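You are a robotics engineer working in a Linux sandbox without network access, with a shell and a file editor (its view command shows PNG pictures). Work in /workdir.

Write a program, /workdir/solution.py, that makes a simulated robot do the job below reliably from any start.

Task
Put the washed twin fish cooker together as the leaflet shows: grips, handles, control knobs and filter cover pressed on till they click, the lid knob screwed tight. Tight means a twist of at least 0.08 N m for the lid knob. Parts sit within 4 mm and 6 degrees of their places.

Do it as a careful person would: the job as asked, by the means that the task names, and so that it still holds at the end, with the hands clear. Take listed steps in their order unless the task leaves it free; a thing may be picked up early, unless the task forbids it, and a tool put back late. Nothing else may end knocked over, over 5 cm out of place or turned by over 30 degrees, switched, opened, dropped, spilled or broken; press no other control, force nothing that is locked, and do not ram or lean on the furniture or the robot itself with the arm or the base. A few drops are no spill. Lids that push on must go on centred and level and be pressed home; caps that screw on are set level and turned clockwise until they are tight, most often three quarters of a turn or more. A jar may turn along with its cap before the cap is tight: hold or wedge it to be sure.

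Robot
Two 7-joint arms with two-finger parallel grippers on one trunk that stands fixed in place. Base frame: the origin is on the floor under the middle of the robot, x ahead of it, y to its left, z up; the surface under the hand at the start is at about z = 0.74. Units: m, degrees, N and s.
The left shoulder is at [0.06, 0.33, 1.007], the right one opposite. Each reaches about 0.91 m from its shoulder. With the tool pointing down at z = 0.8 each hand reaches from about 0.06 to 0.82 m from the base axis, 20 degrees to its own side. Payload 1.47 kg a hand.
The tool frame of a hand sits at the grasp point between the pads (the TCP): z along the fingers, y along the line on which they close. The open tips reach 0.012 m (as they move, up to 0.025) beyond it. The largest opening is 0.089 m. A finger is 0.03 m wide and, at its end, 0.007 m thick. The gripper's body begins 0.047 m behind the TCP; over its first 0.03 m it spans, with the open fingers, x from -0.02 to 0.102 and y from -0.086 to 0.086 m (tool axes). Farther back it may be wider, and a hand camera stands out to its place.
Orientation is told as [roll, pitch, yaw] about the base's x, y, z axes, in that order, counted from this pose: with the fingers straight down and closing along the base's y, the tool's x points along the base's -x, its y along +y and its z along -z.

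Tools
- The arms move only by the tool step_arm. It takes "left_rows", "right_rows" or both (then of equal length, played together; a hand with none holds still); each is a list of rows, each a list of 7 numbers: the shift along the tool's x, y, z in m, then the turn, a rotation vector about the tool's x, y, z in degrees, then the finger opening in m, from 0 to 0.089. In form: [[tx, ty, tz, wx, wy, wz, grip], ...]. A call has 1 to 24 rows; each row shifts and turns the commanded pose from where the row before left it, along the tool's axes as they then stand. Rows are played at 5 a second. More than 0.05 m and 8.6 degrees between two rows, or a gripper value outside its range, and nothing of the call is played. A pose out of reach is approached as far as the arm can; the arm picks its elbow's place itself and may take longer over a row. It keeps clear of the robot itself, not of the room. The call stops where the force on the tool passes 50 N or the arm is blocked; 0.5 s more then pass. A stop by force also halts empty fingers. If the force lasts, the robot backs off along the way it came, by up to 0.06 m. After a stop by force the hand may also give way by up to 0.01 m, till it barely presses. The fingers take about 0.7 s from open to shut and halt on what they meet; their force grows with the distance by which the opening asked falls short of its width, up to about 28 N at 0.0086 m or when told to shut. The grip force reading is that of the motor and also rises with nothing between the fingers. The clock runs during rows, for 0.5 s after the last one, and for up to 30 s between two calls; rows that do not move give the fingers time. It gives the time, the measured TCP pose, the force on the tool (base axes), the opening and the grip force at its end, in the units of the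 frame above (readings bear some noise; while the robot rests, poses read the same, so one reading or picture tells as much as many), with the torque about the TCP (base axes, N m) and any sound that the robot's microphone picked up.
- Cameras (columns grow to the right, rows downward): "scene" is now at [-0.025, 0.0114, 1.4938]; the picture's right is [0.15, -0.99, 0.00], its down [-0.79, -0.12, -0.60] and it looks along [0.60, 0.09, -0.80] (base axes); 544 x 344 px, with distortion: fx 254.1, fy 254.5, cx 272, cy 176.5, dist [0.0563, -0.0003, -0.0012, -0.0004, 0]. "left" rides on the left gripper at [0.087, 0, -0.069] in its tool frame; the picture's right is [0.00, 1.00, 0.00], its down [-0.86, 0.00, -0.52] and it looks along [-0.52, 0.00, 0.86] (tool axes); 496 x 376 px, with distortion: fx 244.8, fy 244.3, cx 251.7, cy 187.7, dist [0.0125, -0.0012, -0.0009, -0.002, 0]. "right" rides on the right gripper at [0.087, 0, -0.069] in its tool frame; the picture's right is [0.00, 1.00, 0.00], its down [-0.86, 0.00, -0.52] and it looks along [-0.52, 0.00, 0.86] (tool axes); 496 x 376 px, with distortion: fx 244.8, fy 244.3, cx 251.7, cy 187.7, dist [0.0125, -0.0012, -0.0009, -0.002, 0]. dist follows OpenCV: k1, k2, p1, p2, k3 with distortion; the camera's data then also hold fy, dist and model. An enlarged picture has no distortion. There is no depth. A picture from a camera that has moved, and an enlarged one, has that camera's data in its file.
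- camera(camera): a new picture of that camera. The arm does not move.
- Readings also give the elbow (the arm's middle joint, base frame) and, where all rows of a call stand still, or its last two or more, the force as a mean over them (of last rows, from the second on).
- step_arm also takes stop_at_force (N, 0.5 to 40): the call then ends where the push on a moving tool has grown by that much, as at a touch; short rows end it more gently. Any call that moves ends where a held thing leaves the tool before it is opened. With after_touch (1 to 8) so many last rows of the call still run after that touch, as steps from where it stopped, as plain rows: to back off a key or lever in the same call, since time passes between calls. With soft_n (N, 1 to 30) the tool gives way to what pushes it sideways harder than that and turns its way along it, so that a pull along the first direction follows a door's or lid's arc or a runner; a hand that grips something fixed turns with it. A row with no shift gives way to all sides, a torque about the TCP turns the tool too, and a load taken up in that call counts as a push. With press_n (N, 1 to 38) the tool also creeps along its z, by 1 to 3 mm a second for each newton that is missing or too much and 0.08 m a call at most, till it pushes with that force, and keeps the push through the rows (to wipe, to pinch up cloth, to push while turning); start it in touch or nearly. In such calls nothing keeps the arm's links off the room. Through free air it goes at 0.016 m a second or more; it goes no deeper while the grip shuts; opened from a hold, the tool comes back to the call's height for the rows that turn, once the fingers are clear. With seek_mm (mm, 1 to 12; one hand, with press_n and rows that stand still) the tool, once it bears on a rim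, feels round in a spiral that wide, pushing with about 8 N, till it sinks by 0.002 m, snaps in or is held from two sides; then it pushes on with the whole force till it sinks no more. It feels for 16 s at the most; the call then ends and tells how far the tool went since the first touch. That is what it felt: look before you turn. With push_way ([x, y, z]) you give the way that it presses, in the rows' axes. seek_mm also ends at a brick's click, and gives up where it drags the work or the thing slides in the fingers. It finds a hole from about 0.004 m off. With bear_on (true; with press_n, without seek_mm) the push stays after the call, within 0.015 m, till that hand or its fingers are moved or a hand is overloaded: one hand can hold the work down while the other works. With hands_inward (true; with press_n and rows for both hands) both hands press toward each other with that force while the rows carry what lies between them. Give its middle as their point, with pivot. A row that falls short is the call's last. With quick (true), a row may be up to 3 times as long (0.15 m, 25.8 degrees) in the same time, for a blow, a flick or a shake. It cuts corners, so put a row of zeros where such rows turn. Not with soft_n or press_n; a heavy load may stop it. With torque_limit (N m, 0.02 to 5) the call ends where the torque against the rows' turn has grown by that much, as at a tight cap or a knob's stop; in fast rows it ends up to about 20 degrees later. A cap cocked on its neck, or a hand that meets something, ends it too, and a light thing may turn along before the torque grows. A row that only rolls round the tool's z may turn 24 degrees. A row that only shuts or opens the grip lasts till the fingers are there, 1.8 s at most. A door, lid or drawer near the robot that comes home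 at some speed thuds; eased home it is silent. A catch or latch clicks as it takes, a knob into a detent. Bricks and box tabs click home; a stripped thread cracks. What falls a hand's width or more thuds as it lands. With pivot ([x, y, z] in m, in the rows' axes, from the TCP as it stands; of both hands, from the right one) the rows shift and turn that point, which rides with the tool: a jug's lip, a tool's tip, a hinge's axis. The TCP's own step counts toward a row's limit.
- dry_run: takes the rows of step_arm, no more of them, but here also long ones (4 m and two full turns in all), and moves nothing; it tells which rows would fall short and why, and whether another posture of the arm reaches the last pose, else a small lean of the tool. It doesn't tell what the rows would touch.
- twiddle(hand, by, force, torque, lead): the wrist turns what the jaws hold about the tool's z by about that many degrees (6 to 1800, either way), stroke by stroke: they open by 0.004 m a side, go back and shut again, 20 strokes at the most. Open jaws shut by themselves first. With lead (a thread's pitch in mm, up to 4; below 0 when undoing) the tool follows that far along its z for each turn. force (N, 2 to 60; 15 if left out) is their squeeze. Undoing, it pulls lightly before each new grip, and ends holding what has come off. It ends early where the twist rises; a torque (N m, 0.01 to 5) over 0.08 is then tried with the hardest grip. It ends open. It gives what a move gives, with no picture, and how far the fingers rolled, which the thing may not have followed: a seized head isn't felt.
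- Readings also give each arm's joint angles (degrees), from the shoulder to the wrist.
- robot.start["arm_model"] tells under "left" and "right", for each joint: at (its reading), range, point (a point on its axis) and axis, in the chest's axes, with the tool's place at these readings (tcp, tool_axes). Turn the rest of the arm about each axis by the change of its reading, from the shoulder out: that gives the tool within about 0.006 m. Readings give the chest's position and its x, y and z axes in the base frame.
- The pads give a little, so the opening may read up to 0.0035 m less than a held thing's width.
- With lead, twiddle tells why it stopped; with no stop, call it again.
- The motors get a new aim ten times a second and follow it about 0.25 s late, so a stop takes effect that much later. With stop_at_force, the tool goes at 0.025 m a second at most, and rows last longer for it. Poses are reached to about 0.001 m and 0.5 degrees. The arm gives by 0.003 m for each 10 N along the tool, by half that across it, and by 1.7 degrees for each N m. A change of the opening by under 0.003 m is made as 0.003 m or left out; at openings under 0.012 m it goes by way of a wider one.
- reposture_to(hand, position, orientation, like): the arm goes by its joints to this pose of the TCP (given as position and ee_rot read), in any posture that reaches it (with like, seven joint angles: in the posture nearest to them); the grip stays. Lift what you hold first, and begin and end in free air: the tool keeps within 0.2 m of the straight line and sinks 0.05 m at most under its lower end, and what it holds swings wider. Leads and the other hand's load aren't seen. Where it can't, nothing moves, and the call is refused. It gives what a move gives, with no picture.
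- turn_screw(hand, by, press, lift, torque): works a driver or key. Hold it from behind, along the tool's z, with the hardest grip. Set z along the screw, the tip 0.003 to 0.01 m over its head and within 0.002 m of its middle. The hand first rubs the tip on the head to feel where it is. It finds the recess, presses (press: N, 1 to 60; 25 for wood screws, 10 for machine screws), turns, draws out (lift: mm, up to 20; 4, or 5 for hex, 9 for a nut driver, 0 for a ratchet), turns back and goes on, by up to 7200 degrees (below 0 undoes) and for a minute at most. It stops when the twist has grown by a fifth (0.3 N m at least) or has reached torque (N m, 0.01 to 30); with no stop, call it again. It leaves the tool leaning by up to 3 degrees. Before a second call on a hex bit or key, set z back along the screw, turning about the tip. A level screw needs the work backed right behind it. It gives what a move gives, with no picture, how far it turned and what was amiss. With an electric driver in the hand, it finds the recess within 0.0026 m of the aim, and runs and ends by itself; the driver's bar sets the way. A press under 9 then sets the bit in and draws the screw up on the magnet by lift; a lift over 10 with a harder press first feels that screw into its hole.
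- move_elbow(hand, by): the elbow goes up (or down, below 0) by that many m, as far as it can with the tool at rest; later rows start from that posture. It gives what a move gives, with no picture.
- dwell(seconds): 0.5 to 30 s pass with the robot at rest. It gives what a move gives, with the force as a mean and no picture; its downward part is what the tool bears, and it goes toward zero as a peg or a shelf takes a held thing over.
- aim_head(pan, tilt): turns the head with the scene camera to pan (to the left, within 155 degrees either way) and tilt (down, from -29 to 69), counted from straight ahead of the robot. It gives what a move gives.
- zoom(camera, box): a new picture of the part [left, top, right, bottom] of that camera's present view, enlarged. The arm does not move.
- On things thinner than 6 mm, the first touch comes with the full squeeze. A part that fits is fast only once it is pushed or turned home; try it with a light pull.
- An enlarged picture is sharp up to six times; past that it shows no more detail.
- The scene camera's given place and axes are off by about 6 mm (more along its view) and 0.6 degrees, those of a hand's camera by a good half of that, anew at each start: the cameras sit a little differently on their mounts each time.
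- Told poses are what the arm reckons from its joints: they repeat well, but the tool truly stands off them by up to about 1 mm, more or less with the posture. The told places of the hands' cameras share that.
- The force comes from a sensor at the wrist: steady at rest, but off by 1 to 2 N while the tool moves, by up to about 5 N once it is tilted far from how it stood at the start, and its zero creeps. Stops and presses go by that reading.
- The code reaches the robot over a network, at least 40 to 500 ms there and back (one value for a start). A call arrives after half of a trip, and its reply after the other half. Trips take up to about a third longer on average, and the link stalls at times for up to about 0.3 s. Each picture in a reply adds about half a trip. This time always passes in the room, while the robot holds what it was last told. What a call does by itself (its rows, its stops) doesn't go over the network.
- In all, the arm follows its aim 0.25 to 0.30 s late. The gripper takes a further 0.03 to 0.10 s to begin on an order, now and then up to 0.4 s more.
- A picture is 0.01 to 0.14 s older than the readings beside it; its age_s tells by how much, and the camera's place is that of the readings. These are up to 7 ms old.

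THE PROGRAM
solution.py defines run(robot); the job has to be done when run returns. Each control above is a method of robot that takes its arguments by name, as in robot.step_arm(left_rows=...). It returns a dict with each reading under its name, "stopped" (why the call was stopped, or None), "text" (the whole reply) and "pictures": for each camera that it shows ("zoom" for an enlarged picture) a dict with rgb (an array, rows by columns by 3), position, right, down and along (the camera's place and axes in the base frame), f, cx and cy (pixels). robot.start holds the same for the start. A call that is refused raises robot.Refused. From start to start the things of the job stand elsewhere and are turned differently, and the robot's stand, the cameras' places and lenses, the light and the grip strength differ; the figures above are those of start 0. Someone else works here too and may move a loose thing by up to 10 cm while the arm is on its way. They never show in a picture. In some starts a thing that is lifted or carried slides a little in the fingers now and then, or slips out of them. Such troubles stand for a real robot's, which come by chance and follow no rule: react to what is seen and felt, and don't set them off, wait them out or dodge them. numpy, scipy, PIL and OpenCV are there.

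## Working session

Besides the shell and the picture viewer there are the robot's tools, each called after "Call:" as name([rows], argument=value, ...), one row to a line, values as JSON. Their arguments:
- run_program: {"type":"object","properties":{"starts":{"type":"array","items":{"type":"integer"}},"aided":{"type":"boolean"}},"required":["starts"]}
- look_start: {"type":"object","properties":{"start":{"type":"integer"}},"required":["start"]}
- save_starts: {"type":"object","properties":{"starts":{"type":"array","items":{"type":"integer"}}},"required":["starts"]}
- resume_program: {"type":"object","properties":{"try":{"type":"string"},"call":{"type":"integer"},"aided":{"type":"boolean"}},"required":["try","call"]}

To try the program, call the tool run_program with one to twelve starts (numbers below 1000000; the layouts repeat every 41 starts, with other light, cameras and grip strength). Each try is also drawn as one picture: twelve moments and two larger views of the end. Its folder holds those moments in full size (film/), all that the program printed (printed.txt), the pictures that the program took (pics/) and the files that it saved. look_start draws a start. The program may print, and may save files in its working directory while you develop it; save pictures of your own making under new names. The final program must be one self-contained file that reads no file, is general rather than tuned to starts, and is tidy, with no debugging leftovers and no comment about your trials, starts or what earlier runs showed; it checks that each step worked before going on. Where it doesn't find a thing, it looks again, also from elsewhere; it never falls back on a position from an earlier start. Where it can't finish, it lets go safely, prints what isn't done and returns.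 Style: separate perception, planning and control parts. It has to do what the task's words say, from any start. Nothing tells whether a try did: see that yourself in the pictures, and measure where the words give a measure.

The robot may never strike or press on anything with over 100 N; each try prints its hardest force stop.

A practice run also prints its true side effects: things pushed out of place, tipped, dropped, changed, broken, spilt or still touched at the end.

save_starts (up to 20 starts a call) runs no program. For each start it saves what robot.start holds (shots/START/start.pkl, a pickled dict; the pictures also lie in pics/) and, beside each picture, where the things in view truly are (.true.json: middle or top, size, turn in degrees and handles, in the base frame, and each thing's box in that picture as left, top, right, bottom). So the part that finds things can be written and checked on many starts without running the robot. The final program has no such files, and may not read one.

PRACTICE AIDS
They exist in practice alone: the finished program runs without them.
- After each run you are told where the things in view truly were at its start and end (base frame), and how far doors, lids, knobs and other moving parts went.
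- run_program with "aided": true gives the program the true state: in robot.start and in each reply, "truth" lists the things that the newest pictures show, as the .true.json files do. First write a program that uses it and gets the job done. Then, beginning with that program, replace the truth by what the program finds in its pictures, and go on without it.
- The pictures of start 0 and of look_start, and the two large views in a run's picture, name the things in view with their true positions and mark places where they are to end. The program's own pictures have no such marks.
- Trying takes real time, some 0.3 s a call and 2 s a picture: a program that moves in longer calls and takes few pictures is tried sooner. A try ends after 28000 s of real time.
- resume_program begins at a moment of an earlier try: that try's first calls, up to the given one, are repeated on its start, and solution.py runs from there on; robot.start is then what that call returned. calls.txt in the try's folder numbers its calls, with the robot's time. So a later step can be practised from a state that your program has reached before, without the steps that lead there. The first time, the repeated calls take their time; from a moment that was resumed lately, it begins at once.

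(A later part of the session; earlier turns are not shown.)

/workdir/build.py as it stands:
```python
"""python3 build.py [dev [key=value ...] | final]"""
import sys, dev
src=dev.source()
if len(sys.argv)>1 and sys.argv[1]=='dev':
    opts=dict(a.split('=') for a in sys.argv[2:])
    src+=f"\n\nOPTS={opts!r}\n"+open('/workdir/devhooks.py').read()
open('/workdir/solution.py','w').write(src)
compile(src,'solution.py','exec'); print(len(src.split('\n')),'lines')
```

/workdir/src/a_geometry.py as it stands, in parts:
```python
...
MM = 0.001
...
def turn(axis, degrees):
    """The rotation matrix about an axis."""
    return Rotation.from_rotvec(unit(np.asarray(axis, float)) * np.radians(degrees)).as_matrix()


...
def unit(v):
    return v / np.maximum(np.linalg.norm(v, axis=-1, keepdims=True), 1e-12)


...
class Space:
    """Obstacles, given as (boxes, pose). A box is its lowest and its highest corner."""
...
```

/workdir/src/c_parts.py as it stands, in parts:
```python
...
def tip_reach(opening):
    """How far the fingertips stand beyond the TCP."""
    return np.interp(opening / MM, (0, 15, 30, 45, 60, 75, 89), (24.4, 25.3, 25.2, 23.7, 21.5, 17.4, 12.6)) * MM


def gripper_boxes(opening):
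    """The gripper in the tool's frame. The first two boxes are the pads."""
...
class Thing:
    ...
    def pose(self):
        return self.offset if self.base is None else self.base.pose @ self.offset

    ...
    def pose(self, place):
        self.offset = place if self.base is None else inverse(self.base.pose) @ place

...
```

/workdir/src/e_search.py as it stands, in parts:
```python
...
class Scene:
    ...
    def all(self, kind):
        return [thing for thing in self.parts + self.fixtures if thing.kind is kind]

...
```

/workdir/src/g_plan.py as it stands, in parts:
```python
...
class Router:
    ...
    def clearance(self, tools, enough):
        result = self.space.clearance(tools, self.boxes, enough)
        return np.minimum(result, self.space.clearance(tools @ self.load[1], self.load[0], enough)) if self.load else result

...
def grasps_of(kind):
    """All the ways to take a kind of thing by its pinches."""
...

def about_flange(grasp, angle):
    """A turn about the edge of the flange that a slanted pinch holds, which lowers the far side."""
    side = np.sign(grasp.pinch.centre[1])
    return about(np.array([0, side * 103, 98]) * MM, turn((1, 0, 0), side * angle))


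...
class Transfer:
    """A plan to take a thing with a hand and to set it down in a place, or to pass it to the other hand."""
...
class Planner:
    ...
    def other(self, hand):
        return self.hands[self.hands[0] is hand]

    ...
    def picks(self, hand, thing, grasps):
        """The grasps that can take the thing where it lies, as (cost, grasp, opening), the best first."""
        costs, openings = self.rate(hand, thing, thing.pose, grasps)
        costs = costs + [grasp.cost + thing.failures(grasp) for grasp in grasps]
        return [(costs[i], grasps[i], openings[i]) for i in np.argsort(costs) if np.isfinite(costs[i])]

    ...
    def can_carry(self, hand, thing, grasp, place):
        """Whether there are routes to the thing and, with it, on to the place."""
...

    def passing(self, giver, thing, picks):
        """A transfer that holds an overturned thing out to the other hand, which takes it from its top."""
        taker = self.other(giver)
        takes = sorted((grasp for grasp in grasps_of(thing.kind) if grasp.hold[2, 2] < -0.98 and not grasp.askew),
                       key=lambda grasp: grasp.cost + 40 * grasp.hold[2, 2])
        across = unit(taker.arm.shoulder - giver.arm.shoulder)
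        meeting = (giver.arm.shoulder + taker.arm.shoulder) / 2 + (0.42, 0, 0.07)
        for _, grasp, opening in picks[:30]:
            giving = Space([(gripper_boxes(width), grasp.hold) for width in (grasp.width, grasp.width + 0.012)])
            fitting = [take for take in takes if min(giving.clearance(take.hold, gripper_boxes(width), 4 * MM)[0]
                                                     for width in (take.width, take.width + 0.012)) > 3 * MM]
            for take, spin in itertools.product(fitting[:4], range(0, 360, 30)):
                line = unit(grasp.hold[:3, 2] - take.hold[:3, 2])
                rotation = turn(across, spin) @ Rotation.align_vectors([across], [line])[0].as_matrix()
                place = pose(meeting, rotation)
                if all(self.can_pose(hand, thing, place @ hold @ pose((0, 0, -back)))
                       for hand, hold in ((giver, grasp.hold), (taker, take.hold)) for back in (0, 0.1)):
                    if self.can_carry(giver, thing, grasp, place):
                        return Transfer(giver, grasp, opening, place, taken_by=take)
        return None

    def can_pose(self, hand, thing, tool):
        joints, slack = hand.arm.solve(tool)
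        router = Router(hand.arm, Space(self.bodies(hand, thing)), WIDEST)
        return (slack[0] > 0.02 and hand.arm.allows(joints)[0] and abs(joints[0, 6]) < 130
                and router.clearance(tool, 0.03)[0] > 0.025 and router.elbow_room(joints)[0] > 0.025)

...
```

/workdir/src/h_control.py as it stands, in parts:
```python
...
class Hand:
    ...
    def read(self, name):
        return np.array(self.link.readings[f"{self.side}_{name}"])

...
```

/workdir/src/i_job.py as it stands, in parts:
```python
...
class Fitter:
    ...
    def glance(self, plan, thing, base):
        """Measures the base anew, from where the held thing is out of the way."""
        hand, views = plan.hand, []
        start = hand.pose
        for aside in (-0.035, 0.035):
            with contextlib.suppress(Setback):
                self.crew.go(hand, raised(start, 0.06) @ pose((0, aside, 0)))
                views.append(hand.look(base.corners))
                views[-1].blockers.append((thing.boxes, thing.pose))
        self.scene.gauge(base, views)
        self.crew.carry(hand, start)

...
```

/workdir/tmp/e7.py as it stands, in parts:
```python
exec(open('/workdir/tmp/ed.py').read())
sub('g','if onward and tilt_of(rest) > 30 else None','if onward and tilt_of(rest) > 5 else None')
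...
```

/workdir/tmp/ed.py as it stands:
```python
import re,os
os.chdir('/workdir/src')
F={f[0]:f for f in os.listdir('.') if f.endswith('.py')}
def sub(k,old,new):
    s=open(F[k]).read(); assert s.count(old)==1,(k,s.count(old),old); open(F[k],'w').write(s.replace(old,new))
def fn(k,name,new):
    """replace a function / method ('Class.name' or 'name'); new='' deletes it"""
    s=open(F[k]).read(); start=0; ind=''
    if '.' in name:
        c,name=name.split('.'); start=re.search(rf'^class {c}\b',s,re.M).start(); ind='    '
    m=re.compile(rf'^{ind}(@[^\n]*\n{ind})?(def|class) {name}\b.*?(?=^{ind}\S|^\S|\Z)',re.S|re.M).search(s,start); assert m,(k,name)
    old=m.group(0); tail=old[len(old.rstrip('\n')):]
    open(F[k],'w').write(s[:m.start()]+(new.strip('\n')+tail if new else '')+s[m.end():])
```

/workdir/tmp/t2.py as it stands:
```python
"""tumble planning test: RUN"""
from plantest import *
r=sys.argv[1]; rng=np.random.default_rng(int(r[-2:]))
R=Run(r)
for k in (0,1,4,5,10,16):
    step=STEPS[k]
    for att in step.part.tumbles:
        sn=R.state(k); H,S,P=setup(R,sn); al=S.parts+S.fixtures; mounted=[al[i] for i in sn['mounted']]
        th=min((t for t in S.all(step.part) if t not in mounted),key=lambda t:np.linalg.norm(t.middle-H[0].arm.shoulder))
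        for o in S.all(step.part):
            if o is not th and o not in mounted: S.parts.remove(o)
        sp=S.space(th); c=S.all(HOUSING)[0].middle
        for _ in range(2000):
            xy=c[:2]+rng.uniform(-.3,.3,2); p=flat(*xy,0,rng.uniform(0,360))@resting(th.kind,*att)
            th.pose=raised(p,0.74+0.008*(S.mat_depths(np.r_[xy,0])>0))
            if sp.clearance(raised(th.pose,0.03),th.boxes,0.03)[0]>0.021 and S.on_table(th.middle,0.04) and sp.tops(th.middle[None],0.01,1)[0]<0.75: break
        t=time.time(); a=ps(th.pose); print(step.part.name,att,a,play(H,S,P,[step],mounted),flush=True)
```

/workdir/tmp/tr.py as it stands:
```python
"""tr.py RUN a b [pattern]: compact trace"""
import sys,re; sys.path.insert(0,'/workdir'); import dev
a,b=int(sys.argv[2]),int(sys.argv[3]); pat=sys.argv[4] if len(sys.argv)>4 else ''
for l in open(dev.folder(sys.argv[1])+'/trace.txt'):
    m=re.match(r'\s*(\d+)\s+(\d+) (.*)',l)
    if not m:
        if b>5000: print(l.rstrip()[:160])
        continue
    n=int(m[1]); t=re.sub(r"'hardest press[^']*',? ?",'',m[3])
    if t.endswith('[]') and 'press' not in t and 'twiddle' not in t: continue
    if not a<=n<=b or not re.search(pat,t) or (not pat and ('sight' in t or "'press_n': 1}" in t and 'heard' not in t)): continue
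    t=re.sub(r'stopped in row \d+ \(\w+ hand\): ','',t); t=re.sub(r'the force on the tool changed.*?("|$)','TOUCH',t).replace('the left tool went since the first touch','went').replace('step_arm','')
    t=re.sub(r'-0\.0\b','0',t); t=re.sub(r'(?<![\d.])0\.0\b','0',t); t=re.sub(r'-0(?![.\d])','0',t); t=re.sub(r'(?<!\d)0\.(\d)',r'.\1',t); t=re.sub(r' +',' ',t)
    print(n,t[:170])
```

```bash
cd /workdir && cat > tmp/e8.py <<'E'
exec(open('/workdir/tmp/ed.py').read())
fn('g','Planner.passing','''
    def passing(self, giver, thing, picks):
        """A transfer that holds an overturned thing out to the other hand, which takes it from its top."""
        taker = self.other(giver)
        across = unit(taker.arm.shoulder - giver.arm.shoulder)
        meeting = (giver.arm.shoulder + taker.arm.shoulder) / 2 + (0.42, 0, 0.07)
        pairs = [(cost + take.cost, grasp, opening, take) for cost, grasp, opening in picks[:200]
                 for take in takes_beside(thing.kind, grasp)[:3]]
        for _, grasp, opening, take in sorted(pairs, key=lambda pair: pair[0])[:40]:
            line = unit(grasp.hold[:3, 2] - take.hold[:3, 2])
            for spin in range(0, 360, 30):
                place = pose(meeting, turn(across, spin) @ Rotation.align_vectors([across], [line])[0].as_matrix())
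                if all(self.can_pose(hand, thing, place @ hold @ pose((0, 0, -back)))
                       for hand, hold in ((giver, grasp.hold), (taker, take.hold)) for back in (0, 0.1)):
                    if self.can_carry(giver, thing, grasp, place):
                        return Transfer(giver, grasp, opening, place, taken_by=take)
        return None
''')
sub('g','''def about_flange(''','''def takes_beside(kind, grasp):
    """The grasps from the top that leave room for a given one and can stand the thing on the table, the best first."""
    giving, result = Space([(gripper_boxes(grasp.width + play), grasp.hold) for play in (0, 0.012)]), []
    takes = [take for take in grasps_of(kind) if take.hold[2, 2] < -0.999 and take.width < 0.076
             and take.hold[2, 3] - tip_reach(take.width) > 1.5 * MM]
    for width in {take.width for take in takes}:
        group = [take for take in takes if take.width == width]
        gaps = [giving.clearance([take.hold for take in group], gripper_boxes(width + play), 4 * MM) for play in (0, 0.012)]
        result += itertools.compress(group, np.min(gaps, 0) > 2.5 * MM)
    return sorted(result, key=lambda take: take.cost)


def about_flange(''')
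E
python tmp/e8.py; cd tmp; (python t2.py 030_start54 > p1.txt 2>&1 & python t2.py 030_start57 > p2.txt 2>&1; wait); cat p1.txt p2.txt | sed 's/+NOSKIM/!/g' | grep -v "ls"; python plantest.py 030_start56 030_start44 030_start47 | sed 's/+NOSKIM/!/g'
```

```text
drip cup (180, 0) (262 168 779)y-133t180 ['rp!+l']
side grip (0, 90) (298 230 751)y-5t90 ['rp!!+l']
side grip (180, 0) (761 485 763)y7t180 ['lp+l']
heater (-38, 0) (367 455 767)y148t38 ['l42']
red knob (180, 0) (248 337 757)y58t180 ['FAIL no hand can ta']
handle (0, 90) (292 -82 760)y171t90 ['lp+l']
handle (0, -90) (295 89 752)y64t90 ['lp!+l']
handle (180, 0) (696 450 758)y-21t180 ['lp+l']
filter cover (180, 0) (324 32 752)y-90t180 ['lp!+l']
drip cup (90, 0) (911 522 761)y-162t90 ['FAIL no hand can ta']
drip cup (180, 0) (882 460 779)y-90t180 ['lp!+l']
side grip (0, 90) (384 408 751)y-8t90 ['lp!!+l']
side grip (180, 0) (440 318 763)y56t180 ['lp!+l']
heater (-38, 0) (807 458 759)y-57t38 ['FAIL no hand can ta']
red knob (180, 0) (368 421 757)y-110t180 ['lp!+l']
handle (0, 90) (819 490 752)y113t90 ['lp!!+l']
handle (0, -90) (399 208 752)y-46t90 ['lp!+l']
handle (180, 0) (740 405 758)y-104t180 ['lp+l']
filter cover (180, 0) (349 416 752)y172t180 ['lp!!+l']
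56 l l l l l l l l l l l l l rs+l rs+l rp!!+l rs+l
44 l ls+l ls!+l l l ls!+l l rs+l l l l l l rs+l rs+l rp!!+l rs+l
47 l l l l l l l rs+l l l l rs+l l rs+l rs+l rp30!!+l rs+l
```

```bash
cd /workdir && sed -i 's/for aside in (-0.035, 0.035):/for aside in (-0.028, 0.028):/' src/i_job.py && python build.py dev secs=4800 cap=12 && python -m pyflakes solution.py 2>/dev/null | head
```

```text
2780 lines
```

Call:
run_program(starts=[44,46,48,49,50,51,52,53,55,56,59,60], aided=true)

```text
start 44: the program ran to its end; ended at 1621 s after 791 calls; force stops 0; side effects: none; picture: runs/031_start44/film.png
truly, at the start (base frame, m): fish cooker housing middle [0.56, 0.237, 0.802], turned 91.0 degrees; enamel oil pot middle [0.521, 0.821, 0.798], turned -14.0 degrees; heater unit middle [0.488, 0.55, 0.817], turned -90.0 degrees; element guard middle [0.482, -0.359, 0.778], turned -52.0 degrees; small fry basket middle [0.281, -0.055, 0.795], turned 1.0 degrees; small fry basket middle [0.285, -0.275, 0.795], turned 1.0 degrees; drip cup middle [0.242, 0.68, 0.768], turned -122.0 degrees; fish cooker lid middle [0.478, -0.059, 0.763], turned 1.0 degrees; grease filter middle [0.68, -0.133, 0.752], turned 1.0 degrees; charcoal filter middle [0.727, -0.206, 0.752], turned 87.0 degrees; white timer knob middle [0.28, 0.764, 0.756], turned -51.0 degrees; basket handle middle [0.652, -0.016, 0.757], turned 1.0 degrees; side grip middle [0.347, 0.42, 0.757], turned 176.0 degrees; basket handle middle [0.706, -0.015, 0.757], turned 1.0 degrees; side grip middle [0.261, 0.397, 0.752], turned -65.0 degrees; filter cover middle [0.683, -0.281, 0.754], turned 1.0 degrees
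truly, at the end (base frame, m): fish cooker housing middle [0.56, 0.237, 0.802], turned 91.0 degrees; enamel oil pot middle [0.586, 0.232, 0.818], turned -90.0 degrees; heater unit middle [0.541, 0.233, 0.841], turned 91.0 degrees; element guard middle [0.592, 0.233, 0.816], turned -89.0 degrees; small fry basket middle [0.616, 0.179, 0.836], turned 90.0 degrees; small fry basket middle [0.614, 0.285, 0.836], turned 91.0 degrees; drip cup middle [0.516, 0.373, 0.824], turned -90.0 degrees; fish cooker lid middle [0.586, 0.233, 0.876], turned 90.0 degrees; red heat knob middle [0.455, 0.193, 0.909], turned 88.0 degrees; white timer knob middle [0.453, 0.269, 0.909], turned 89.0 degrees; basket handle middle [0.73, 0.18, 0.881], turned 90.0 degrees; side grip middle [0.606, 0.372, 0.842], turned 90.0 degrees; basket handle middle [0.728, 0.286, 0.881], turned 91.0 degrees; side grip middle [0.608, 0.092, 0.842], turned -90.0 degrees; filter cover middle [0.564, 0.233, 0.889], turned 91.0 degrees; lid knob middle [0.628, 0.233, 0.886], turned -13.0 degrees
real 1872s ['5:the left hand was stopped in row 11 (left hand): t']

start 46: the program ran to its end; ended at 1861 s after 896 calls; force stops 0; side effects: none; picture: runs/031_start46/film.png
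truly, at the start (base frame, m): fish cooker housing middle [0.582, 0.253, 0.802], turned -94.0 degrees; enamel oil pot middle [0.473, 0.827, 0.798], turned 6.0 degrees; heater unit middle [0.506, 0.589, 0.817], turned -84.0 degrees; element guard middle [0.508, -0.363, 0.778], turned -166.0 degrees; small fry basket middle [0.281, -0.059, 0.795], turned 1.0 degrees; small fry basket middle [0.285, -0.279, 0.795], turned 1.0 degrees; drip cup middle [0.341, 0.668, 0.768], turned -4.0 degrees; fish cooker lid middle [0.478, -0.061, 0.763], turned 1.0 degrees; grease filter middle [0.69, -0.13, 0.752], turned 0.0 degrees; charcoal filter middle [0.69, -0.2, 0.752], turned 0.0 degrees; red heat knob middle [0.261, 0.907, 0.756], turned 36.0 degrees; white timer knob middle [0.284, 0.813, 0.756], turned -84.0 degrees; basket handle middle [0.663, -0.013, 0.757], turned 0.0 degrees; side grip middle [0.283, 0.396, 0.752], turned -7.0 degrees; basket handle middle [0.717, -0.013, 0.757], turned 0.0 degrees; side grip middle [0.281, 0.534, 0.76], turned -174.0 degrees
truly, at the end (base frame, m): fish cooker housing middle [0.582, 0.254, 0.802], turned -94.0 degrees; enamel oil pot middle [0.555, 0.261, 0.818], turned -95.0 degrees; heater unit middle [0.601, 0.258, 0.841], turned -94.0 degrees; element guard middle [0.552, 0.26, 0.816], turned -94.0 degrees; small fry basket middle [0.53, 0.316, 0.836], turned -95.0 degrees; small fry basket middle [0.523, 0.21, 0.836], turned -94.0 degrees; drip cup middle [0.615, 0.115, 0.824], turned 86.0 degrees; fish cooker lid middle [0.555, 0.261, 0.876], turned -94.0 degrees; red heat knob middle [0.69, 0.29, 0.909], turned -94.0 degrees; white timer knob middle [0.685, 0.214, 0.909], turned -95.0 degrees; basket handle middle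 [0.417, 0.325, 0.881], turned -94.0 degrees; side grip middle [0.545, 0.402, 0.842], turned 86.0 degrees; basket handle middle [0.41, 0.219, 0.881], turned -94.0 degrees; side grip middle [0.526, 0.123, 0.842], turned 86.0 degrees; filter cover middle [0.577, 0.26, 0.889], turned 86.0 degrees; lid knob middle [0.513, 0.264, 0.886], turned 77.0 degrees
real 2135s ['4:the left hand was stopped in row 6 (left hand): th', '5:the left hand was stopped in row 8 (left hand): th', '5:the fingers missed the red knob', '12:the left hand was stopped in row 5 (left hand): th']

start 48: the program ran to its end; ended at 2184 s after 1220 calls; force stops 0; side effects: none; picture: runs/031_start48/film.png
truly, at the start (base frame, m): fish cooker housing middle [0.538, 0.257, 0.802], turned -90.0 degrees; enamel oil pot middle [0.544, 0.831, 0.798], turned -1.0 degrees; heater unit middle [0.492, 0.563, 0.817], turned -91.0 degrees; element guard middle [0.504, -0.295, 0.778], turned -78.0 degrees; small fry basket middle [0.289, -0.048, 0.795], turned 0.0 degrees; small fry basket middle [0.276, -0.266, 0.795], turned -14.0 degrees; drip cup middle [0.238, 0.74, 0.766], turned 109.0 degrees; fish cooker lid middle [0.486, -0.055, 0.763], turned 0.0 degrees; grease filter middle [0.729, -0.13, 0.752], turned 97.0 degrees; charcoal filter middle [0.69, -0.2, 0.752], turned 0.0 degrees; red heat knob middle [0.307, 0.821, 0.756], turned 95.0 degrees; basket handle middle [0.663, -0.013, 0.757], turned 0.0 degrees; side grip middle [0.272, 0.458, 0.759], turned 121.0 degrees; basket handle middle [0.71, 0.106, 0.754], turned -173.0 degrees; side grip middle [0.355, 0.394, 0.752], turned -20.0 degrees; filter cover middle [0.711, -0.316, 0.754], turned 151.0 degrees
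truly, at the end (base frame, m): fish cooker housing middle [0.538, 0.257, 0.802], turned -90.0 degrees; enamel oil pot middle [0.512, 0.262, 0.818], turned 90.0 degrees; heater unit middle [0.557, 0.263, 0.841], turned -90.0 degrees; element guard middle [0.507, 0.263, 0.816], turned 90.0 degrees; small fry basket middle [0.482, 0.315, 0.836], turned -90.0 degrees; small fry basket middle [0.483, 0.211, 0.836], turned -90.0 degrees; drip cup middle [0.582, 0.121, 0.824], turned -90.0 degrees; fish cooker lid middle [0.511, 0.263, 0.876], turned -90.0 degrees; grease filter middle [0.533, 0.263, 0.876], turned 91.0 degrees; charcoal filter middle [0.533, 0.263, 0.885], turned -90.0 degrees; red heat knob middle [0.644, 0.301, 0.909], turned -91.0 degrees; white timer knob middle [0.643, 0.225, 0.909], turned -90.0 degrees; basket handle middle [0.369, 0.211, 0.881], turned -90.0 degrees; side grip middle [0.491, 0.122, 0.842], turned -91.0 degrees; basket handle middle [0.369, 0.316, 0.881], turned -90.0 degrees; side grip middle [0.491, 0.402, 0.842], turned 90.0 degrees
Stopped: nothing bears the lid knob. Not mounted: lid knob, filter cover
real 2380s ['15:nothing bears the lid knob', '15:nothing bears the lid knob', '15:the right hand has no safe route', '15:nothing bears the lid knob', '15:nothing bears the lid knob', '15:nothing bears the lid knob', '15:nothing bears the lid knob', '15:nothing bears the lid knob']

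start 49: the program ran to its end; ended at 1293 s after 799 calls; force stops 0; side effects: none; picture: runs/031_start49/film.png
truly, at the start (base frame, m): fish cooker housing middle [0.563, 0.191, 0.802], turned -93.0 degrees; enamel oil pot middle [0.52, 0.765, 0.798], turned -138.0 degrees; heater unit middle [0.484, 0.501, 0.817], turned -91.0 degrees; element guard middle [0.501, -0.412, 0.778], turned 59.0 degrees; small fry basket middle [0.289, -0.073, 0.795], turned -2.0 degrees; small fry basket middle [0.289, -0.318, 0.795], turned 0.0 degrees; drip cup middle [0.29, 0.615, 0.768], turned -63.0 degrees; fish cooker lid middle [0.486, -0.105, 0.763], turned 0.0 degrees; grease filter middle [0.69, -0.18, 0.752], turned 0.0 degrees; charcoal filter middle [0.69, -0.25, 0.752], turned 0.0 degrees; red heat knob middle [0.252, 0.826, 0.756], turned -80.0 degrees; white timer knob middle [0.279, 0.719, 0.756], turned 178.0 degrees; basket handle middle [0.663, -0.063, 0.757], turned 0.0 degrees; side grip middle [0.321, 0.336, 0.752], turned 45.0 degrees; basket handle middle [0.717, -0.063, 0.757], turned 0.0 degrees; side grip middle [0.307, 0.518, 0.76], turned 118.0 degrees
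truly, at the end (base frame, m): fish cooker housing middle [0.562, 0.191, 0.802], turned -93.0 degrees; enamel oil pot middle [0.535, 0.197, 0.818], turned -93.0 degrees; heater unit middle [0.581, 0.195, 0.841], turned -93.0 degrees; drip cup middle [0.597, 0.052, 0.824], turned 86.0 degrees; fish cooker lid middle [0.536, 0.197, 0.876], turned -93.0 degrees; grease filter middle [0.692, -0.171, 0.752], turned -1.0 degrees; charcoal filter middle [0.69, -0.25, 0.752], turned 0.0 degrees; red heat knob middle [0.67, 0.228, 0.909], turned -94.0 degrees; white timer knob middle [0.666, 0.152, 0.909], turned -96.0 degrees; basket handle middle [0.397, 0.259, 0.881], turned -94.0 degrees; side grip middle [0.524, 0.339, 0.842], turned 87.0 degrees; basket handle middle [0.39, 0.154, 0.881], turned -94.0 degrees; side grip middle [0.507, 0.059, 0.842], turned 86.0 degrees; filter cover middle [0.69, -0.328, 0.754], turned 0.0 degrees; lid knob middle [0.707, -0.434, 0.762], turned 125.0 degrees; long white board middle [0.422, 0.627, 0.775], turned -91.0 degrees
Stopped: the fingers missed the grease filter. Not mounted: grease filter, charcoal filter, lid knob, filter cover
real 1432s ['5:the left hand was stopped in row 16 (left hand): t', '13:no hand can take the grease filter where it lies', '13:no hand can take the grease filter where it lies', '13:no hand can take the grease filter where it lies', '13:no hand can take the grease filter where it lies', '13:no hand can take the grease filter where it lies', '13:no hand can take the grease filter where it lies', '13:no hand can take the grease filter where it lies']

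start 50: the program ran to its end; ended at 1667 s after 778 calls; force stops 0; side effects: none; picture: runs/031_start50/film.png
truly, at the start (base frame, m): fish cooker housing middle [0.557, 0.243, 0.802], turned -88.0 degrees; enamel oil pot middle [0.469, 0.823, 0.798], turned -99.0 degrees; heater unit middle [0.491, 0.553, 0.817], turned -95.0 degrees; element guard middle [0.471, -0.332, 0.778], turned -96.0 degrees; small fry basket middle [0.289, -0.048, 0.795], turned 0.0 degrees; small fry basket middle [0.307, -0.25, 0.795], turned 170.0 degrees; drip cup middle [0.353, 0.657, 0.768], turned 174.0 degrees; fish cooker lid middle [0.513, -0.046, 0.76], turned 0.0 degrees; grease filter middle [0.69, -0.13, 0.752], turned 0.0 degrees; charcoal filter middle [0.657, -0.256, 0.752], turned -100.0 degrees; red heat knob middle [0.259, 0.838, 0.755], turned 146.0 degrees; white timer knob middle [0.313, 0.91, 0.756], turned 58.0 degrees; basket handle middle [0.663, -0.013, 0.757], turned 0.0 degrees; side grip middle [0.323, 0.495, 0.76], turned 160.0 degrees; basket handle middle [0.719, -0.019, 0.757], turned 173.0 degrees; side grip middle [0.275, 0.377, 0.752], turned -141.0 degrees
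truly, at the end (base frame, m): fish cooker housing middle [0.557, 0.242, 0.802], turned -87.0 degrees; enamel oil pot middle [0.53, 0.246, 0.818], turned -89.0 degrees; heater unit middle [0.575, 0.25, 0.841], turned -88.0 degrees; element guard middle [0.526, 0.248, 0.816], turned -87.0 degrees; small fry basket middle [0.5, 0.298, 0.836], turned -88.0 degrees; small fry basket middle [0.503, 0.193, 0.836], turned -87.0 degrees; drip cup middle [0.606, 0.109, 0.824], turned -87.0 degrees; fish cooker lid middle [0.53, 0.247, 0.876], turned -88.0 degrees; red heat knob middle [0.661, 0.292, 0.909], turned -87.0 degrees; white timer knob middle [0.664, 0.216, 0.909], turned -85.0 degrees; basket handle middle [0.386, 0.293, 0.881], turned -88.0 degrees; side grip middle [0.516, 0.106, 0.842], turned -87.0 degrees; basket handle middle [0.389, 0.187, 0.881], turned -87.0 degrees; side grip middle [0.504, 0.385, 0.842], turned -88.0 degrees; filter cover middle [0.552, 0.248, 0.889], turned -87.0 degrees; lid knob middle [0.488, 0.245, 0.886], turned 143.0 degrees
real 1764s []

start 51: the program ran to its end; ended at 1491 s after 809 calls; force stops 0; side effects: none; picture: runs/031_start51/film.png
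truly, at the start (base frame, m): fish cooker housing middle [0.533, 0.143, 0.802], turned 175.0 degrees; enamel oil pot middle [0.48, 0.69, 0.798], turned 0.0 degrees; heater unit middle [0.488, 0.45, 0.817], turned -90.0 degrees; element guard middle [0.487, -0.444, 0.778], turned -170.0 degrees; small fry basket middle [0.276, -0.089, 0.795], turned -1.0 degrees; small fry basket middle [0.285, -0.355, 0.795], turned 0.0 degrees; drip cup middle [0.219, 0.573, 0.764], turned 8.0 degrees; fish cooker lid middle [0.482, -0.142, 0.763], turned 0.0 degrees; grease filter middle [0.72, -0.256, 0.752], turned -118.0 degrees; charcoal filter middle [0.721, -0.371, 0.752], turned 165.0 degrees; red heat knob middle [0.324, 0.744, 0.756], turned -25.0 degrees; white timer knob middle [0.259, 0.81, 0.753], turned 18.0 degrees; basket handle middle [0.665, -0.105, 0.757], turned -1.0 degrees; side grip middle [0.26, 0.434, 0.76], turned 93.0 degrees; basket handle middle [0.719, -0.106, 0.757], turned -1.0 degrees; side grip middle [0.281, 0.328, 0.757], turned -20.0 degrees
truly, at the end (base frame, m): fish cooker housing middle [0.532, 0.143, 0.802], turned 175.0 degrees; enamel oil pot middle [0.54, 0.171, 0.818], turned -6.0 degrees; heater unit middle [0.537, 0.125, 0.841], turned 174.0 degrees; small fry basket middle [0.595, 0.194, 0.836], turned 174.0 degrees; small fry basket middle [0.491, 0.204, 0.836], turned 175.0 degrees; drip cup middle [0.394, 0.113, 0.824], turned -6.0 degrees; fish cooker lid middle [0.54, 0.169, 0.876], turned 174.0 degrees; red heat knob middle [0.566, 0.035, 0.909], turned 174.0 degrees; white timer knob middle [0.491, 0.042, 0.909], turned 174.0 degrees; basket handle middle [0.606, 0.307, 0.881], turned 175.0 degrees; side grip middle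 [0.682, 0.176, 0.842], turned 175.0 degrees; basket handle middle [0.501, 0.317, 0.881], turned 175.0 degrees; side grip middle [0.403, 0.202, 0.842], turned -6.0 degrees; filter cover middle [0.538, 0.147, 0.889], turned -6.0 degrees; lid knob middle [0.545, 0.211, 0.886], turned 88.0 degrees; long white board middle [0.425, 0.575, 0.775], turned -90.0 degrees
real 1748s []

start 52: the program ran to its end; ended at 1572 s after 902 calls; force stops 0; side effects: none; picture: runs/031_start52/film.png
truly, at the start (base frame, m): fish cooker housing middle [0.541, 0.259, 0.802], turned -162.0 degrees; enamel oil pot middle [0.44, 0.869, 0.798], turned 90.0 degrees; heater unit middle [0.496, 0.564, 0.817], turned -89.0 degrees; element guard middle [0.507, -0.348, 0.778], turned 16.0 degrees; small fry basket middle [0.289, -0.048, 0.795], turned 0.0 degrees; small fry basket middle [0.289, -0.268, 0.795], turned 0.0 degrees; drip cup middle [0.261, 0.727, 0.768], turned 43.0 degrees; fish cooker lid middle [0.486, -0.055, 0.763], turned 0.0 degrees; grease filter middle [0.676, -0.197, 0.752], turned 3.0 degrees; charcoal filter middle [0.664, -0.365, 0.752], turned 91.0 degrees; red heat knob middle [0.269, 0.908, 0.756], turned 153.0 degrees; white timer knob middle [0.258, 0.817, 0.756], turned 86.0 degrees; basket handle middle [0.663, -0.013, 0.757], turned 0.0 degrees; side grip middle [0.267, 0.374, 0.752], turned -62.0 degrees; basket handle middle [0.706, 0.007, 0.757], turned 0.0 degrees; side grip middle [0.276, 0.547, 0.76], turned 76.0 degrees
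truly, at the end (base frame, m): fish cooker housing middle [0.601, 0.282, 0.802], turned -142.0 degrees; enamel oil pot middle [0.586, 0.308, 0.818], turned 38.0 degrees; heater unit middle [0.617, 0.273, 0.841], turned -142.0 degrees; element guard middle [0.585, 0.312, 0.816], turned 39.0 degrees; small fry basket middle [0.611, 0.363, 0.836], turned -141.0 degrees; small fry basket middle [0.529, 0.297, 0.836], turned -141.0 degrees; drip cup middle [0.52, 0.165, 0.824], turned 38.0 degrees; fish cooker lid middle [0.588, 0.308, 0.876], turned -142.0 degrees; red heat knob middle [0.701, 0.228, 0.909], turned -143.0 degrees; white timer knob middle [0.641, 0.181, 0.909], turned -144.0 degrees; basket handle middle [0.54, 0.451, 0.881], turned -141.0 degrees; side grip middle [0.686, 0.409, 0.842], turned -141.0 degrees; basket handle middle [0.458, 0.386, 0.881], turned -142.0 degrees; side grip middle [0.466, 0.236, 0.842], turned 38.0 degrees; filter cover middle [0.601, 0.291, 0.889], turned 38.0 degrees; lid knob middle [0.562, 0.341, 0.886], turned 170.0 degrees
real 1944s ['7:the guard met something on its way in', '7:the guard met something on its way down']

start 53: the program ran to its end; ended at 1523 s after 668 calls; force stops 0; side effects: none; picture: runs/031_start53/film.png
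truly, at the start (base frame, m): fish cooker housing middle [0.606, 0.153, 0.802], turned -85.0 degrees; enamel oil pot middle [0.534, 0.769, 0.798], turned 103.0 degrees; heater unit middle [0.537, 0.457, 0.817], turned -88.0 degrees; element guard middle [0.565, -0.423, 0.778], turned 127.0 degrees; small fry basket middle [0.327, -0.162, 0.795], turned 1.0 degrees; small fry basket middle [0.332, -0.382, 0.795], turned 1.0 degrees; drip cup middle [0.342, 0.561, 0.768], turned 86.0 degrees; fish cooker lid middle [0.525, -0.165, 0.763], turned 1.0 degrees; grease filter middle [0.74, -0.23, 0.752], turned 0.0 degrees; charcoal filter middle [0.74, -0.3, 0.752], turned 0.0 degrees; red heat knob middle [0.313, 0.742, 0.756], turned 10.0 degrees; white timer knob middle [0.35, 0.649, 0.756], turned -74.0 degrees; basket handle middle [0.713, -0.113, 0.757], turned 0.0 degrees; side grip middle [0.38, 0.48, 0.76], turned 178.0 degrees; basket handle middle [0.767, -0.113, 0.757], turned 0.0 degrees; side grip middle [0.353, 0.354, 0.76], turned 134.0 degrees
truly, at the end (base frame, m): fish cooker housing middle [0.606, 0.153, 0.802], turned -85.0 degrees; enamel oil pot middle [0.579, 0.156, 0.818], turned 96.0 degrees; heater unit middle [0.624, 0.16, 0.841], turned -85.0 degrees; element guard middle [0.575, 0.155, 0.816], turned 96.0 degrees; small fry basket middle [0.546, 0.205, 0.836], turned -85.0 degrees; small fry basket middle [0.555, 0.101, 0.836], turned -84.0 degrees; drip cup middle [0.662, 0.022, 0.824], turned -85.0 degrees; fish cooker lid middle [0.577, 0.157, 0.876], turned -85.0 degrees; red heat knob middle [0.707, 0.205, 0.909], turned -85.0 degrees; white timer knob middle [0.714, 0.13, 0.909], turned -84.0 degrees; basket handle middle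 [0.432, 0.195, 0.881], turned -84.0 degrees; side grip middle [0.571, 0.015, 0.842], turned 95.0 degrees; basket handle middle [0.442, 0.089, 0.881], turned -84.0 degrees; side grip middle [0.545, 0.293, 0.842], turned -84.0 degrees; filter cover middle [0.599, 0.159, 0.889], turned 95.0 degrees; lid knob middle [0.535, 0.153, 0.886], turned 73.0 degrees
real 1667s []

start 55: the program ran to its end; ended at 1157 s after 604 calls; force stops 0; side effects: none; picture: runs/031_start55/film.png
truly, at the start (base frame, m): fish cooker housing middle [0.594, 0.26, 0.802], turned -88.0 degrees; enamel oil pot middle [0.61, 0.841, 0.798], turned -103.0 degrees; heater unit middle [0.538, 0.55, 0.817], turned -90.0 degrees; element guard middle [0.53, -0.356, 0.778], turned -132.0 degrees; small fry basket middle [0.333, -0.052, 0.795], turned -1.0 degrees; small fry basket middle [0.331, -0.272, 0.795], turned -1.0 degrees; drip cup middle [0.361, 0.712, 0.768], turned 35.0 degrees; fish cooker lid middle [0.53, -0.061, 0.763], turned -1.0 degrees; grease filter middle [0.746, -0.132, 0.752], turned 2.0 degrees; charcoal filter middle [0.749, -0.202, 0.752], turned 2.0 degrees; red heat knob middle [0.281, 0.89, 0.753], turned -72.0 degrees; white timer knob middle [0.32, 0.781, 0.756], turned 78.0 degrees; basket handle middle [0.715, -0.016, 0.757], turned 2.0 degrees; side grip middle [0.315, 0.458, 0.76], turned 82.0 degrees; basket handle middle [0.769, -0.014, 0.757], turned 2.0 degrees; side grip middle [0.394, 0.488, 0.76], turned 2.0 degrees
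truly, at the end (base frame, m): fish cooker housing middle [0.593, 0.26, 0.802], turned -88.0 degrees; enamel oil pot middle [0.567, 0.264, 0.818], turned -88.0 degrees; heater unit middle [0.611, 0.265, 0.841], turned -88.0 degrees; element guard middle [0.562, 0.265, 0.816], turned -88.0 degrees; small fry basket middle [0.535, 0.315, 0.836], turned -89.0 degrees; small fry basket middle [0.54, 0.211, 0.836], turned -88.0 degrees; drip cup middle [0.64, 0.126, 0.824], turned -89.0 degrees; fish cooker lid middle [0.567, 0.264, 0.876], turned -88.0 degrees; grease filter middle [0.59, 0.265, 0.876], turned 92.0 degrees; charcoal filter middle [0.59, 0.265, 0.885], turned 91.0 degrees; red heat knob middle [0.697, 0.306, 0.909], turned -88.0 degrees; white timer knob middle [0.699, 0.23, 0.909], turned -87.0 degrees; basket handle middle [0.421, 0.313, 0.881], turned -89.0 degrees; side grip middle [0.541, 0.404, 0.842], turned -88.0 degrees; basket handle middle [0.426, 0.207, 0.881], turned -88.0 degrees; side grip middle [0.551, 0.124, 0.842], turned -88.0 degrees
Stopped: the right hand has no safe route. Not mounted: lid knob, filter cover
real 1429s ['8:the left hand was stopped in row 5 (left hand): th', '15:the right hand has no safe route', '15:the right hand has no safe route', '15:the right hand has no safe route', '15:the right hand has no safe route', '15:the right hand has no safe route', '15:the right hand has no safe route', '15:the right hand has no safe route']

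start 56: the program ran to its end; ended at 1294 s after 668 calls; force stops 0; side effects: none; picture: runs/031_start56/film.png
truly, at the start (base frame, m): fish cooker housing middle [0.573, 0.275, 0.802], turned -91.0 degrees; enamel oil pot middle [0.483, 0.826, 0.798], turned 4.0 degrees; heater unit middle [0.509, 0.588, 0.817], turned -86.0 degrees; element guard middle [0.514, -0.278, 0.778], turned -15.0 degrees; small fry basket middle [0.281, -0.028, 0.795], turned -14.0 degrees; small fry basket middle [0.289, -0.268, 0.795], turned 0.0 degrees; drip cup middle [0.262, 0.722, 0.768], turned -75.0 degrees; fish cooker lid middle [0.486, -0.055, 0.763], turned 0.0 degrees; grease filter middle [0.69, -0.13, 0.752], turned 0.0 degrees; charcoal filter middle [0.69, -0.2, 0.752], turned 0.0 degrees; red heat knob middle [0.324, 0.866, 0.756], turned -71.0 degrees; white timer knob middle [0.29, 0.784, 0.756], turned -83.0 degrees; basket handle middle [0.663, -0.013, 0.757], turned 0.0 degrees; side grip middle [0.264, 0.416, 0.752], turned 55.0 degrees; basket handle middle [0.717, -0.013, 0.757], turned 0.0 degrees; side grip middle [0.287, 0.589, 0.76], turned -139.0 degrees
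truly, at the end (base frame, m): fish cooker housing middle [0.572, 0.275, 0.802], turned -91.0 degrees; enamel oil pot middle [0.545, 0.28, 0.818], turned -91.0 degrees; heater unit middle [0.59, 0.28, 0.841], turned -91.0 degrees; element guard middle [0.542, 0.28, 0.816], turned 89.0 degrees; small fry basket middle [0.516, 0.334, 0.836], turned -91.0 degrees; small fry basket middle [0.515, 0.228, 0.836], turned -91.0 degrees; drip cup middle [0.612, 0.139, 0.824], turned 89.0 degrees; fish cooker lid middle [0.544, 0.281, 0.876], turned -92.0 degrees; red heat knob middle [0.678, 0.316, 0.909], turned -90.0 degrees; white timer knob middle [0.677, 0.241, 0.909], turned -92.0 degrees; basket handle middle [0.402, 0.336, 0.881], turned -91.0 degrees; side grip middle [0.527, 0.422, 0.842], turned 89.0 degrees; basket handle middle [0.401, 0.23, 0.881], turned -91.0 degrees; side grip middle [0.523, 0.142, 0.842], turned 89.0 degrees; filter cover middle [0.566, 0.28, 0.889], turned 88.0 degrees; lid knob middle [0.502, 0.282, 0.886], turned -95.0 degrees
real 1532s ['7:the left hand was stopped in row 7 (left hand): th']

start 59: the program ran to its end; ended at 1946 s after 1091 calls; force stops 0; side effects: none; picture: runs/031_start59/film.png
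truly, at the start (base frame, m): fish cooker housing middle [0.561, 0.254, 0.802], turned -170.0 degrees; enamel oil pot middle [0.519, 0.847, 0.798], turned 7.0 degrees; heater unit middle [0.475, 0.569, 0.817], turned -90.0 degrees; element guard middle [0.52, -0.373, 0.778], turned 122.0 degrees; small fry basket middle [0.28, -0.059, 0.795], turned 0.0 degrees; small fry basket middle [0.281, -0.279, 0.795], turned 0.0 degrees; drip cup middle [0.301, 0.668, 0.768], turned -52.0 degrees; fish cooker lid middle [0.477, -0.065, 0.763], turned 0.0 degrees; grease filter middle [0.69, -0.13, 0.752], turned 0.0 degrees; charcoal filter middle [0.69, -0.2, 0.752], turned 0.0 degrees; red heat knob middle [0.327, 0.855, 0.756], turned 41.0 degrees; white timer knob middle [0.26, 0.774, 0.756], turned -117.0 degrees; basket handle middle [0.663, -0.013, 0.757], turned 0.0 degrees; side grip middle [0.316, 0.557, 0.76], turned -10.0 degrees; basket handle middle [0.717, -0.013, 0.757], turned 0.0 degrees; side grip middle [0.279, 0.436, 0.756], turned -162.0 degrees
truly, at the end (base frame, m): fish cooker housing middle [0.559, 0.256, 0.802], turned -171.0 degrees; enamel oil pot middle [0.56, 0.283, 0.818], turned 8.0 degrees; heater unit middle [0.567, 0.238, 0.841], turned -172.0 degrees; element guard middle [0.561, 0.288, 0.816], turned -172.0 degrees; small fry basket middle [0.609, 0.319, 0.836], turned -172.0 degrees; small fry basket middle [0.505, 0.305, 0.836], turned -172.0 degrees; drip cup middle [0.431, 0.193, 0.824], turned 8.0 degrees; fish cooker lid middle [0.559, 0.284, 0.876], turned -172.0 degrees; grease filter middle [0.563, 0.263, 0.876], turned 9.0 degrees; charcoal filter middle [0.563, 0.263, 0.885], turned -173.0 degrees; red heat knob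 middle [0.617, 0.158, 0.909], turned -175.0 degrees; white timer knob middle [0.542, 0.147, 0.909], turned -174.0 degrees; basket handle middle [0.594, 0.432, 0.881], turned -172.0 degrees; side grip middle [0.419, 0.282, 0.842], turned 8.0 degrees; basket handle middle [0.489, 0.418, 0.881], turned -172.0 degrees; side grip middle [0.696, 0.324, 0.842], turned -171.0 degrees
Stopped: no hand can take the charcoal filter where it lies. Not mounted: charcoal filter, lid knob, filter cover
real 2143s ['3:the pot met something on its way in', '12:the left hand was stopped in row 6 (left hand): th', '14:the right hand was stopped in row 7 (right hand): ', '14:the left hand was stopped in row 14 (left hand): t', '14:the left hand was stopped in row 2 (left hand): th', '14:the fingers missed the charcoal filter', '14:the fingers missed the charcoal filter', '14:no hand can take the charcoal filter where it lies']

start 60: the program ran to its end; ended at 2323 s after 1264 calls; force stops 0; side effects: twin knob on the floor; picture: runs/031_start60/film.png
truly, at the start (base frame, m): fish cooker housing middle [0.53, 0.256, 0.802], turned -96.0 degrees; enamel oil pot middle [0.482, 0.829, 0.798], turned -62.0 degrees; heater unit middle [0.488, 0.55, 0.817], turned -90.0 degrees; element guard middle [0.546, -0.405, 0.777], turned 2.0 degrees; small fry basket middle [0.289, -0.048, 0.795], turned 0.0 degrees; small fry basket middle [0.289, -0.268, 0.795], turned 0.0 degrees; drip cup middle [0.269, 0.645, 0.768], turned -21.0 degrees; fish cooker lid middle [0.486, -0.055, 0.763], turned 0.0 degrees; grease filter middle [0.69, -0.13, 0.752], turned 0.0 degrees; charcoal filter middle [0.69, -0.2, 0.752], turned 0.0 degrees; red heat knob middle [0.227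, 0.817, 0.753], turned 58.0 degrees; white timer knob middle [0.271, 0.75, 0.756], turned -24.0 degrees; basket handle middle [0.663, -0.013, 0.757], turned 0.0 degrees; side grip middle [0.272, 0.378, 0.752], turned -69.0 degrees; basket handle middle [0.705, 0.104, 0.754], turned -3.0 degrees; side grip middle [0.318, 0.552, 0.76], turned 155.0 degrees
truly, at the end (base frame, m): fish cooker housing middle [0.53, 0.256, 0.802], turned -96.0 degrees; enamel oil pot middle [0.503, 0.264, 0.818], turned 84.0 degrees; heater unit middle [0.548, 0.259, 0.841], turned -96.0 degrees; element guard middle [0.499, 0.265, 0.816], turned -96.0 degrees; small fry basket middle [0.481, 0.32, 0.836], turned -96.0 degrees; small fry basket middle [0.469, 0.215, 0.836], turned -96.0 degrees; drip cup middle [0.559, 0.117, 0.824], turned 84.0 degrees; fish cooker lid middle [0.503, 0.264, 0.876], turned -96.0 degrees; grease filter middle [0.526, 0.261, 0.876], turned -96.0 degrees; charcoal filter middle [0.526, 0.262, 0.885], turned 84.0 degrees; red heat knob middle [0.638, 0.287, 0.909], turned -96.0 degrees; white timer knob middle [0.63, 0.212, 0.909], turned -97.0 degrees; basket handle middle [0.356, 0.227, 0.881], turned -97.0 degrees; side grip middle [0.498, 0.406, 0.842], turned 84.0 degrees; basket handle middle [0.368, 0.332, 0.881], turned -96.0 degrees; side grip middle [0.469, 0.127, 0.842], turned -96.0 degrees
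Stopped: no hand can take the lid knob where it lies. Not mounted: lid knob, filter cover
                                                      ^^^^^^^^^^^^^^^^^^^^^^^^^
KeyError: 'dev cap'

real 2501s ['14:the right hand was stopped in row 9 (right hand): ', '15:the lid knob has slipped', "15:the lid knob can't be found", "15:the lid knob can't be found", "15:the lid knob can't be found", '15:no hand can take the lid knob where it lies', "15:the lid knob can't be found", '15:no hand can take the lid knob where it lies']
```

```bash
cd /workdir; cd tmp; python fin.py 031_start44 031_start46 031_start50 031_start51 031_start52 031_start53 031_start56 | cut -c1-260; f(){ grep -n "STEP $2 " ../runs/$1/trace.txt | head -1 | awk '{print $2}'; }; for r in 48:15 55:15; do n=$(f 031_start${r%:*} ${r#*:}); echo == $r; python tr.py 031_start${r%:*} $n $((n+32)) | grep -v "gauge" | cut -c1-150 | head -14; done
```

```text
start44 cup(1,-2,1;-1) gr1(0,1,1;-1) gr2(0,-2,1;-1) pot(1,0,0;-1) heat(2,1,0;0) red(2,0,1;-3) whi(2,1,1;-2) guard(2,-1,0;0) b1(0,0,1;-1) b2(0,0,1;0) h1(-1,0,1;-1) h2(-1,0,1;0) lid(2,0,1;-1) grea(2,0,1;1) char(2,0,1;-1) knob(1,-1,0;0) cover-
start46 cup(1,-1,1;0) gr1(1,-1,1;0) gr2(1,0,1;0) pot(1,-1,0;-1) heat(1,1,0;0) red(1,-1,1;0) whi(1,0,1;-1) guard(2,1,0;0) b1(1,-2,1;-1) b2(1,-1,1;0) h1(0,-1,1;0) h2(0,0,1;0) lid(1,-1,1;0) grea(1,0,1;0) char(1,-1,1;0) knob(1,-1,0;0) cover(0,-1,0;0)
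start50 cup(0,-2,1;0) gr1(1,1,1;-1) gr2(0,-2,1;0) pot(1,-1,0;-2) heat(-1,0,0;-1) red(0,1,1;0) whi(0,0,1;2) guard(-2,1,0;0) b1(0,1,1;-1) b2(-1,-2,1;0) h1(-1,1,1;-1) h2(-1,-2,1;0) lid(0,0,1;-1) grea(1,1,0;0) char(0,0,0;0) knob(-1,0,0;0) cover(0,0,0;0)
start51 cup(-1,-2,1;-1) gr1(0,0,1;0) gr2(0,-1,1;-1) pot(1,-2,0;-1) heat(0,0,1;-1) red(1,-1,1;-1) whi(0,-2,1;-1) guard(-1,-1,1;0) b1(1,-2,1;-1) b2(-1,-3,1;0) h1(0,-1,1;0) h2(-1,-2,1;0) lid(0,0,1;-1) grea(0,-1,1;-2) char(0,0,1;0) knob(-1,-1,0;0) cover-
start52 cup(0,-1,1;0) gr1(1,-1,1;1) gr2(1,-1,1;0) pot(2,-3,0;0)! heat(-1,-1,0;0) red(-1,-2,1;-1) whi(-1,-2,1;-2) guard(0,-2,0;1) b1(1,-3,1;1) b2(1,-2,1;1) h1(3,-2,1;1)! h2(2,-1,1;0) lid(0,-2,1;0) grea(1,-3,1;0) char(0,-2,1;-1) knob(1,-3,0;0) cover(1,-3,0;0)
start53 cup(0,1,1;0) gr1(1,-2,1;1) gr2(1,-1,1;0) pot(1,0,0;1) heat(1,1,0;0) red(1,-1,1;0) whi(0,0,1;1) guard(1,1,0;1) b1(2,-1,1;0) b2(0,-1,1;1) h1(2,-1,1;1) h2(3,0,1;1) lid(0,-2,1;0) grea(1,-1,1;1) char(-1,-1,1;1)
start56 cup(0,-1,1;0) gr1(0,-1,1;0) gr2(0,0,1;0) pot(2,-1,0;0) heat(1,0,0;0) red(1,0,1;1) whi(0,0,1;-1) guard(2,1,0;0) b1(1,-2,1;0) b2(1,-2,1;0) h1(1,-2,1;0) h2(1,-2,1;0) lid(1,-2,1;-1) grea(1,-2,1;-2) char(0,-1,1;-1) knob(0,-2,0;0) cover(1,-2,0;-1)
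== 48:15
661  sits True .68 (0 0 0)[0 0 -.1]
661 STEP 15 lid knob real 1342s
661  plan right stage hold (-11 19 34)y120t120 tilt 32 open 39/34 to (275 -175 748)y30t0 2.3s
670  measure lid knob .51 (718 -395 748)y-14t62 (1.4 2.0 .3)[-4.3 -10.0 5.3] ERR(2 1 0)y0t62/63
670  plan right stage hold (0 21 34)y90t120 tilt 16 open 39/34 to (275 -175 748)y60t0 3.6s
675  measure lid knob .48 (718 -395 748)y-14t62 (-.4 .2 0)[-.3 -.7 -.1] ERR(2 1 0)y0t62/63
675  measure lid knob .56 (718 -395 747)y-16t50 (.2 -.6 -.8)[.2 .7 -1.2] ERR(2 2 2)y0t50/63
675  plan right stage hold (0 21 34)y-90t120 tilt 20 open 39/34 to (400 -125 748)y30t0 .8s
680  measure lid knob .61 (715 -395 748)y-13t62 (-3.1 .1 1.0)[9.5 -7.1 6.1] ERR(-1 0 0)y0t62/63
680  plan right stage hold (0 18 32)y90t120 tilt 21 open 39/34 to (275 -175 748)y60t0 2.4s
686  measure lid knob .51 (717 -395 748)y-12t62 (2.7 .5 .1)[0 -.1 1.3] ERR(2 1 0)y0t62/63
689  gripped 33.4 28.1 [.3, .6, .4]
689  skim None .7s
== 55:15
583  sits True .70 (.1 0 0)[0 0 0]
583 STEP 15 lid knob real 1343s
583  plan right stage hold (-10 17 29)y120t110 tilt 24 open 39/34 to (325 -100 748)y60t0 6.9s
590  measure lid knob .64 (714 -394 747)y-3t62 (-.6 .6 .2)[-.1 3.4 -3.4] 
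593  gripped 33.6 28.1 [.2, .2, .3]
593  skim len .51/.51 .8s
598  load .62 (0 0 0)[0 0 0] 
600  > (305.5 -100.0 776.8) F [1.9, .5, 2.0] w 33.6 ["TOUCH]
602  > (287.1 -99.6 783.7) F [1.7, .2, 1.0] w 39.1 ["right hand out of reach, approached as far as the arm can: row 2 (row 2: the arm would meet the r
603  > (287.3 -99.7 783.6) F [1.8, .3, .8] w 39.1 ["right hand out of reach, approached as far as the arm can: row 1 (row 1: the arm would meet the ro
604  > (287.3 -99.7 783.7) F [1.6, .4, .9] w 39.1 ["right hand out of reach, approached as far as the arm can: row 1 (row 1: the arm would meet the ro
604  plan left FINAL hold (0 0 38)y0t180 tilt 0 open 56/34 to (525 263 872)y-28t0 .9s
604 SETBACK the right hand has no safe route
604 SETBACK the right hand has no safe route
```

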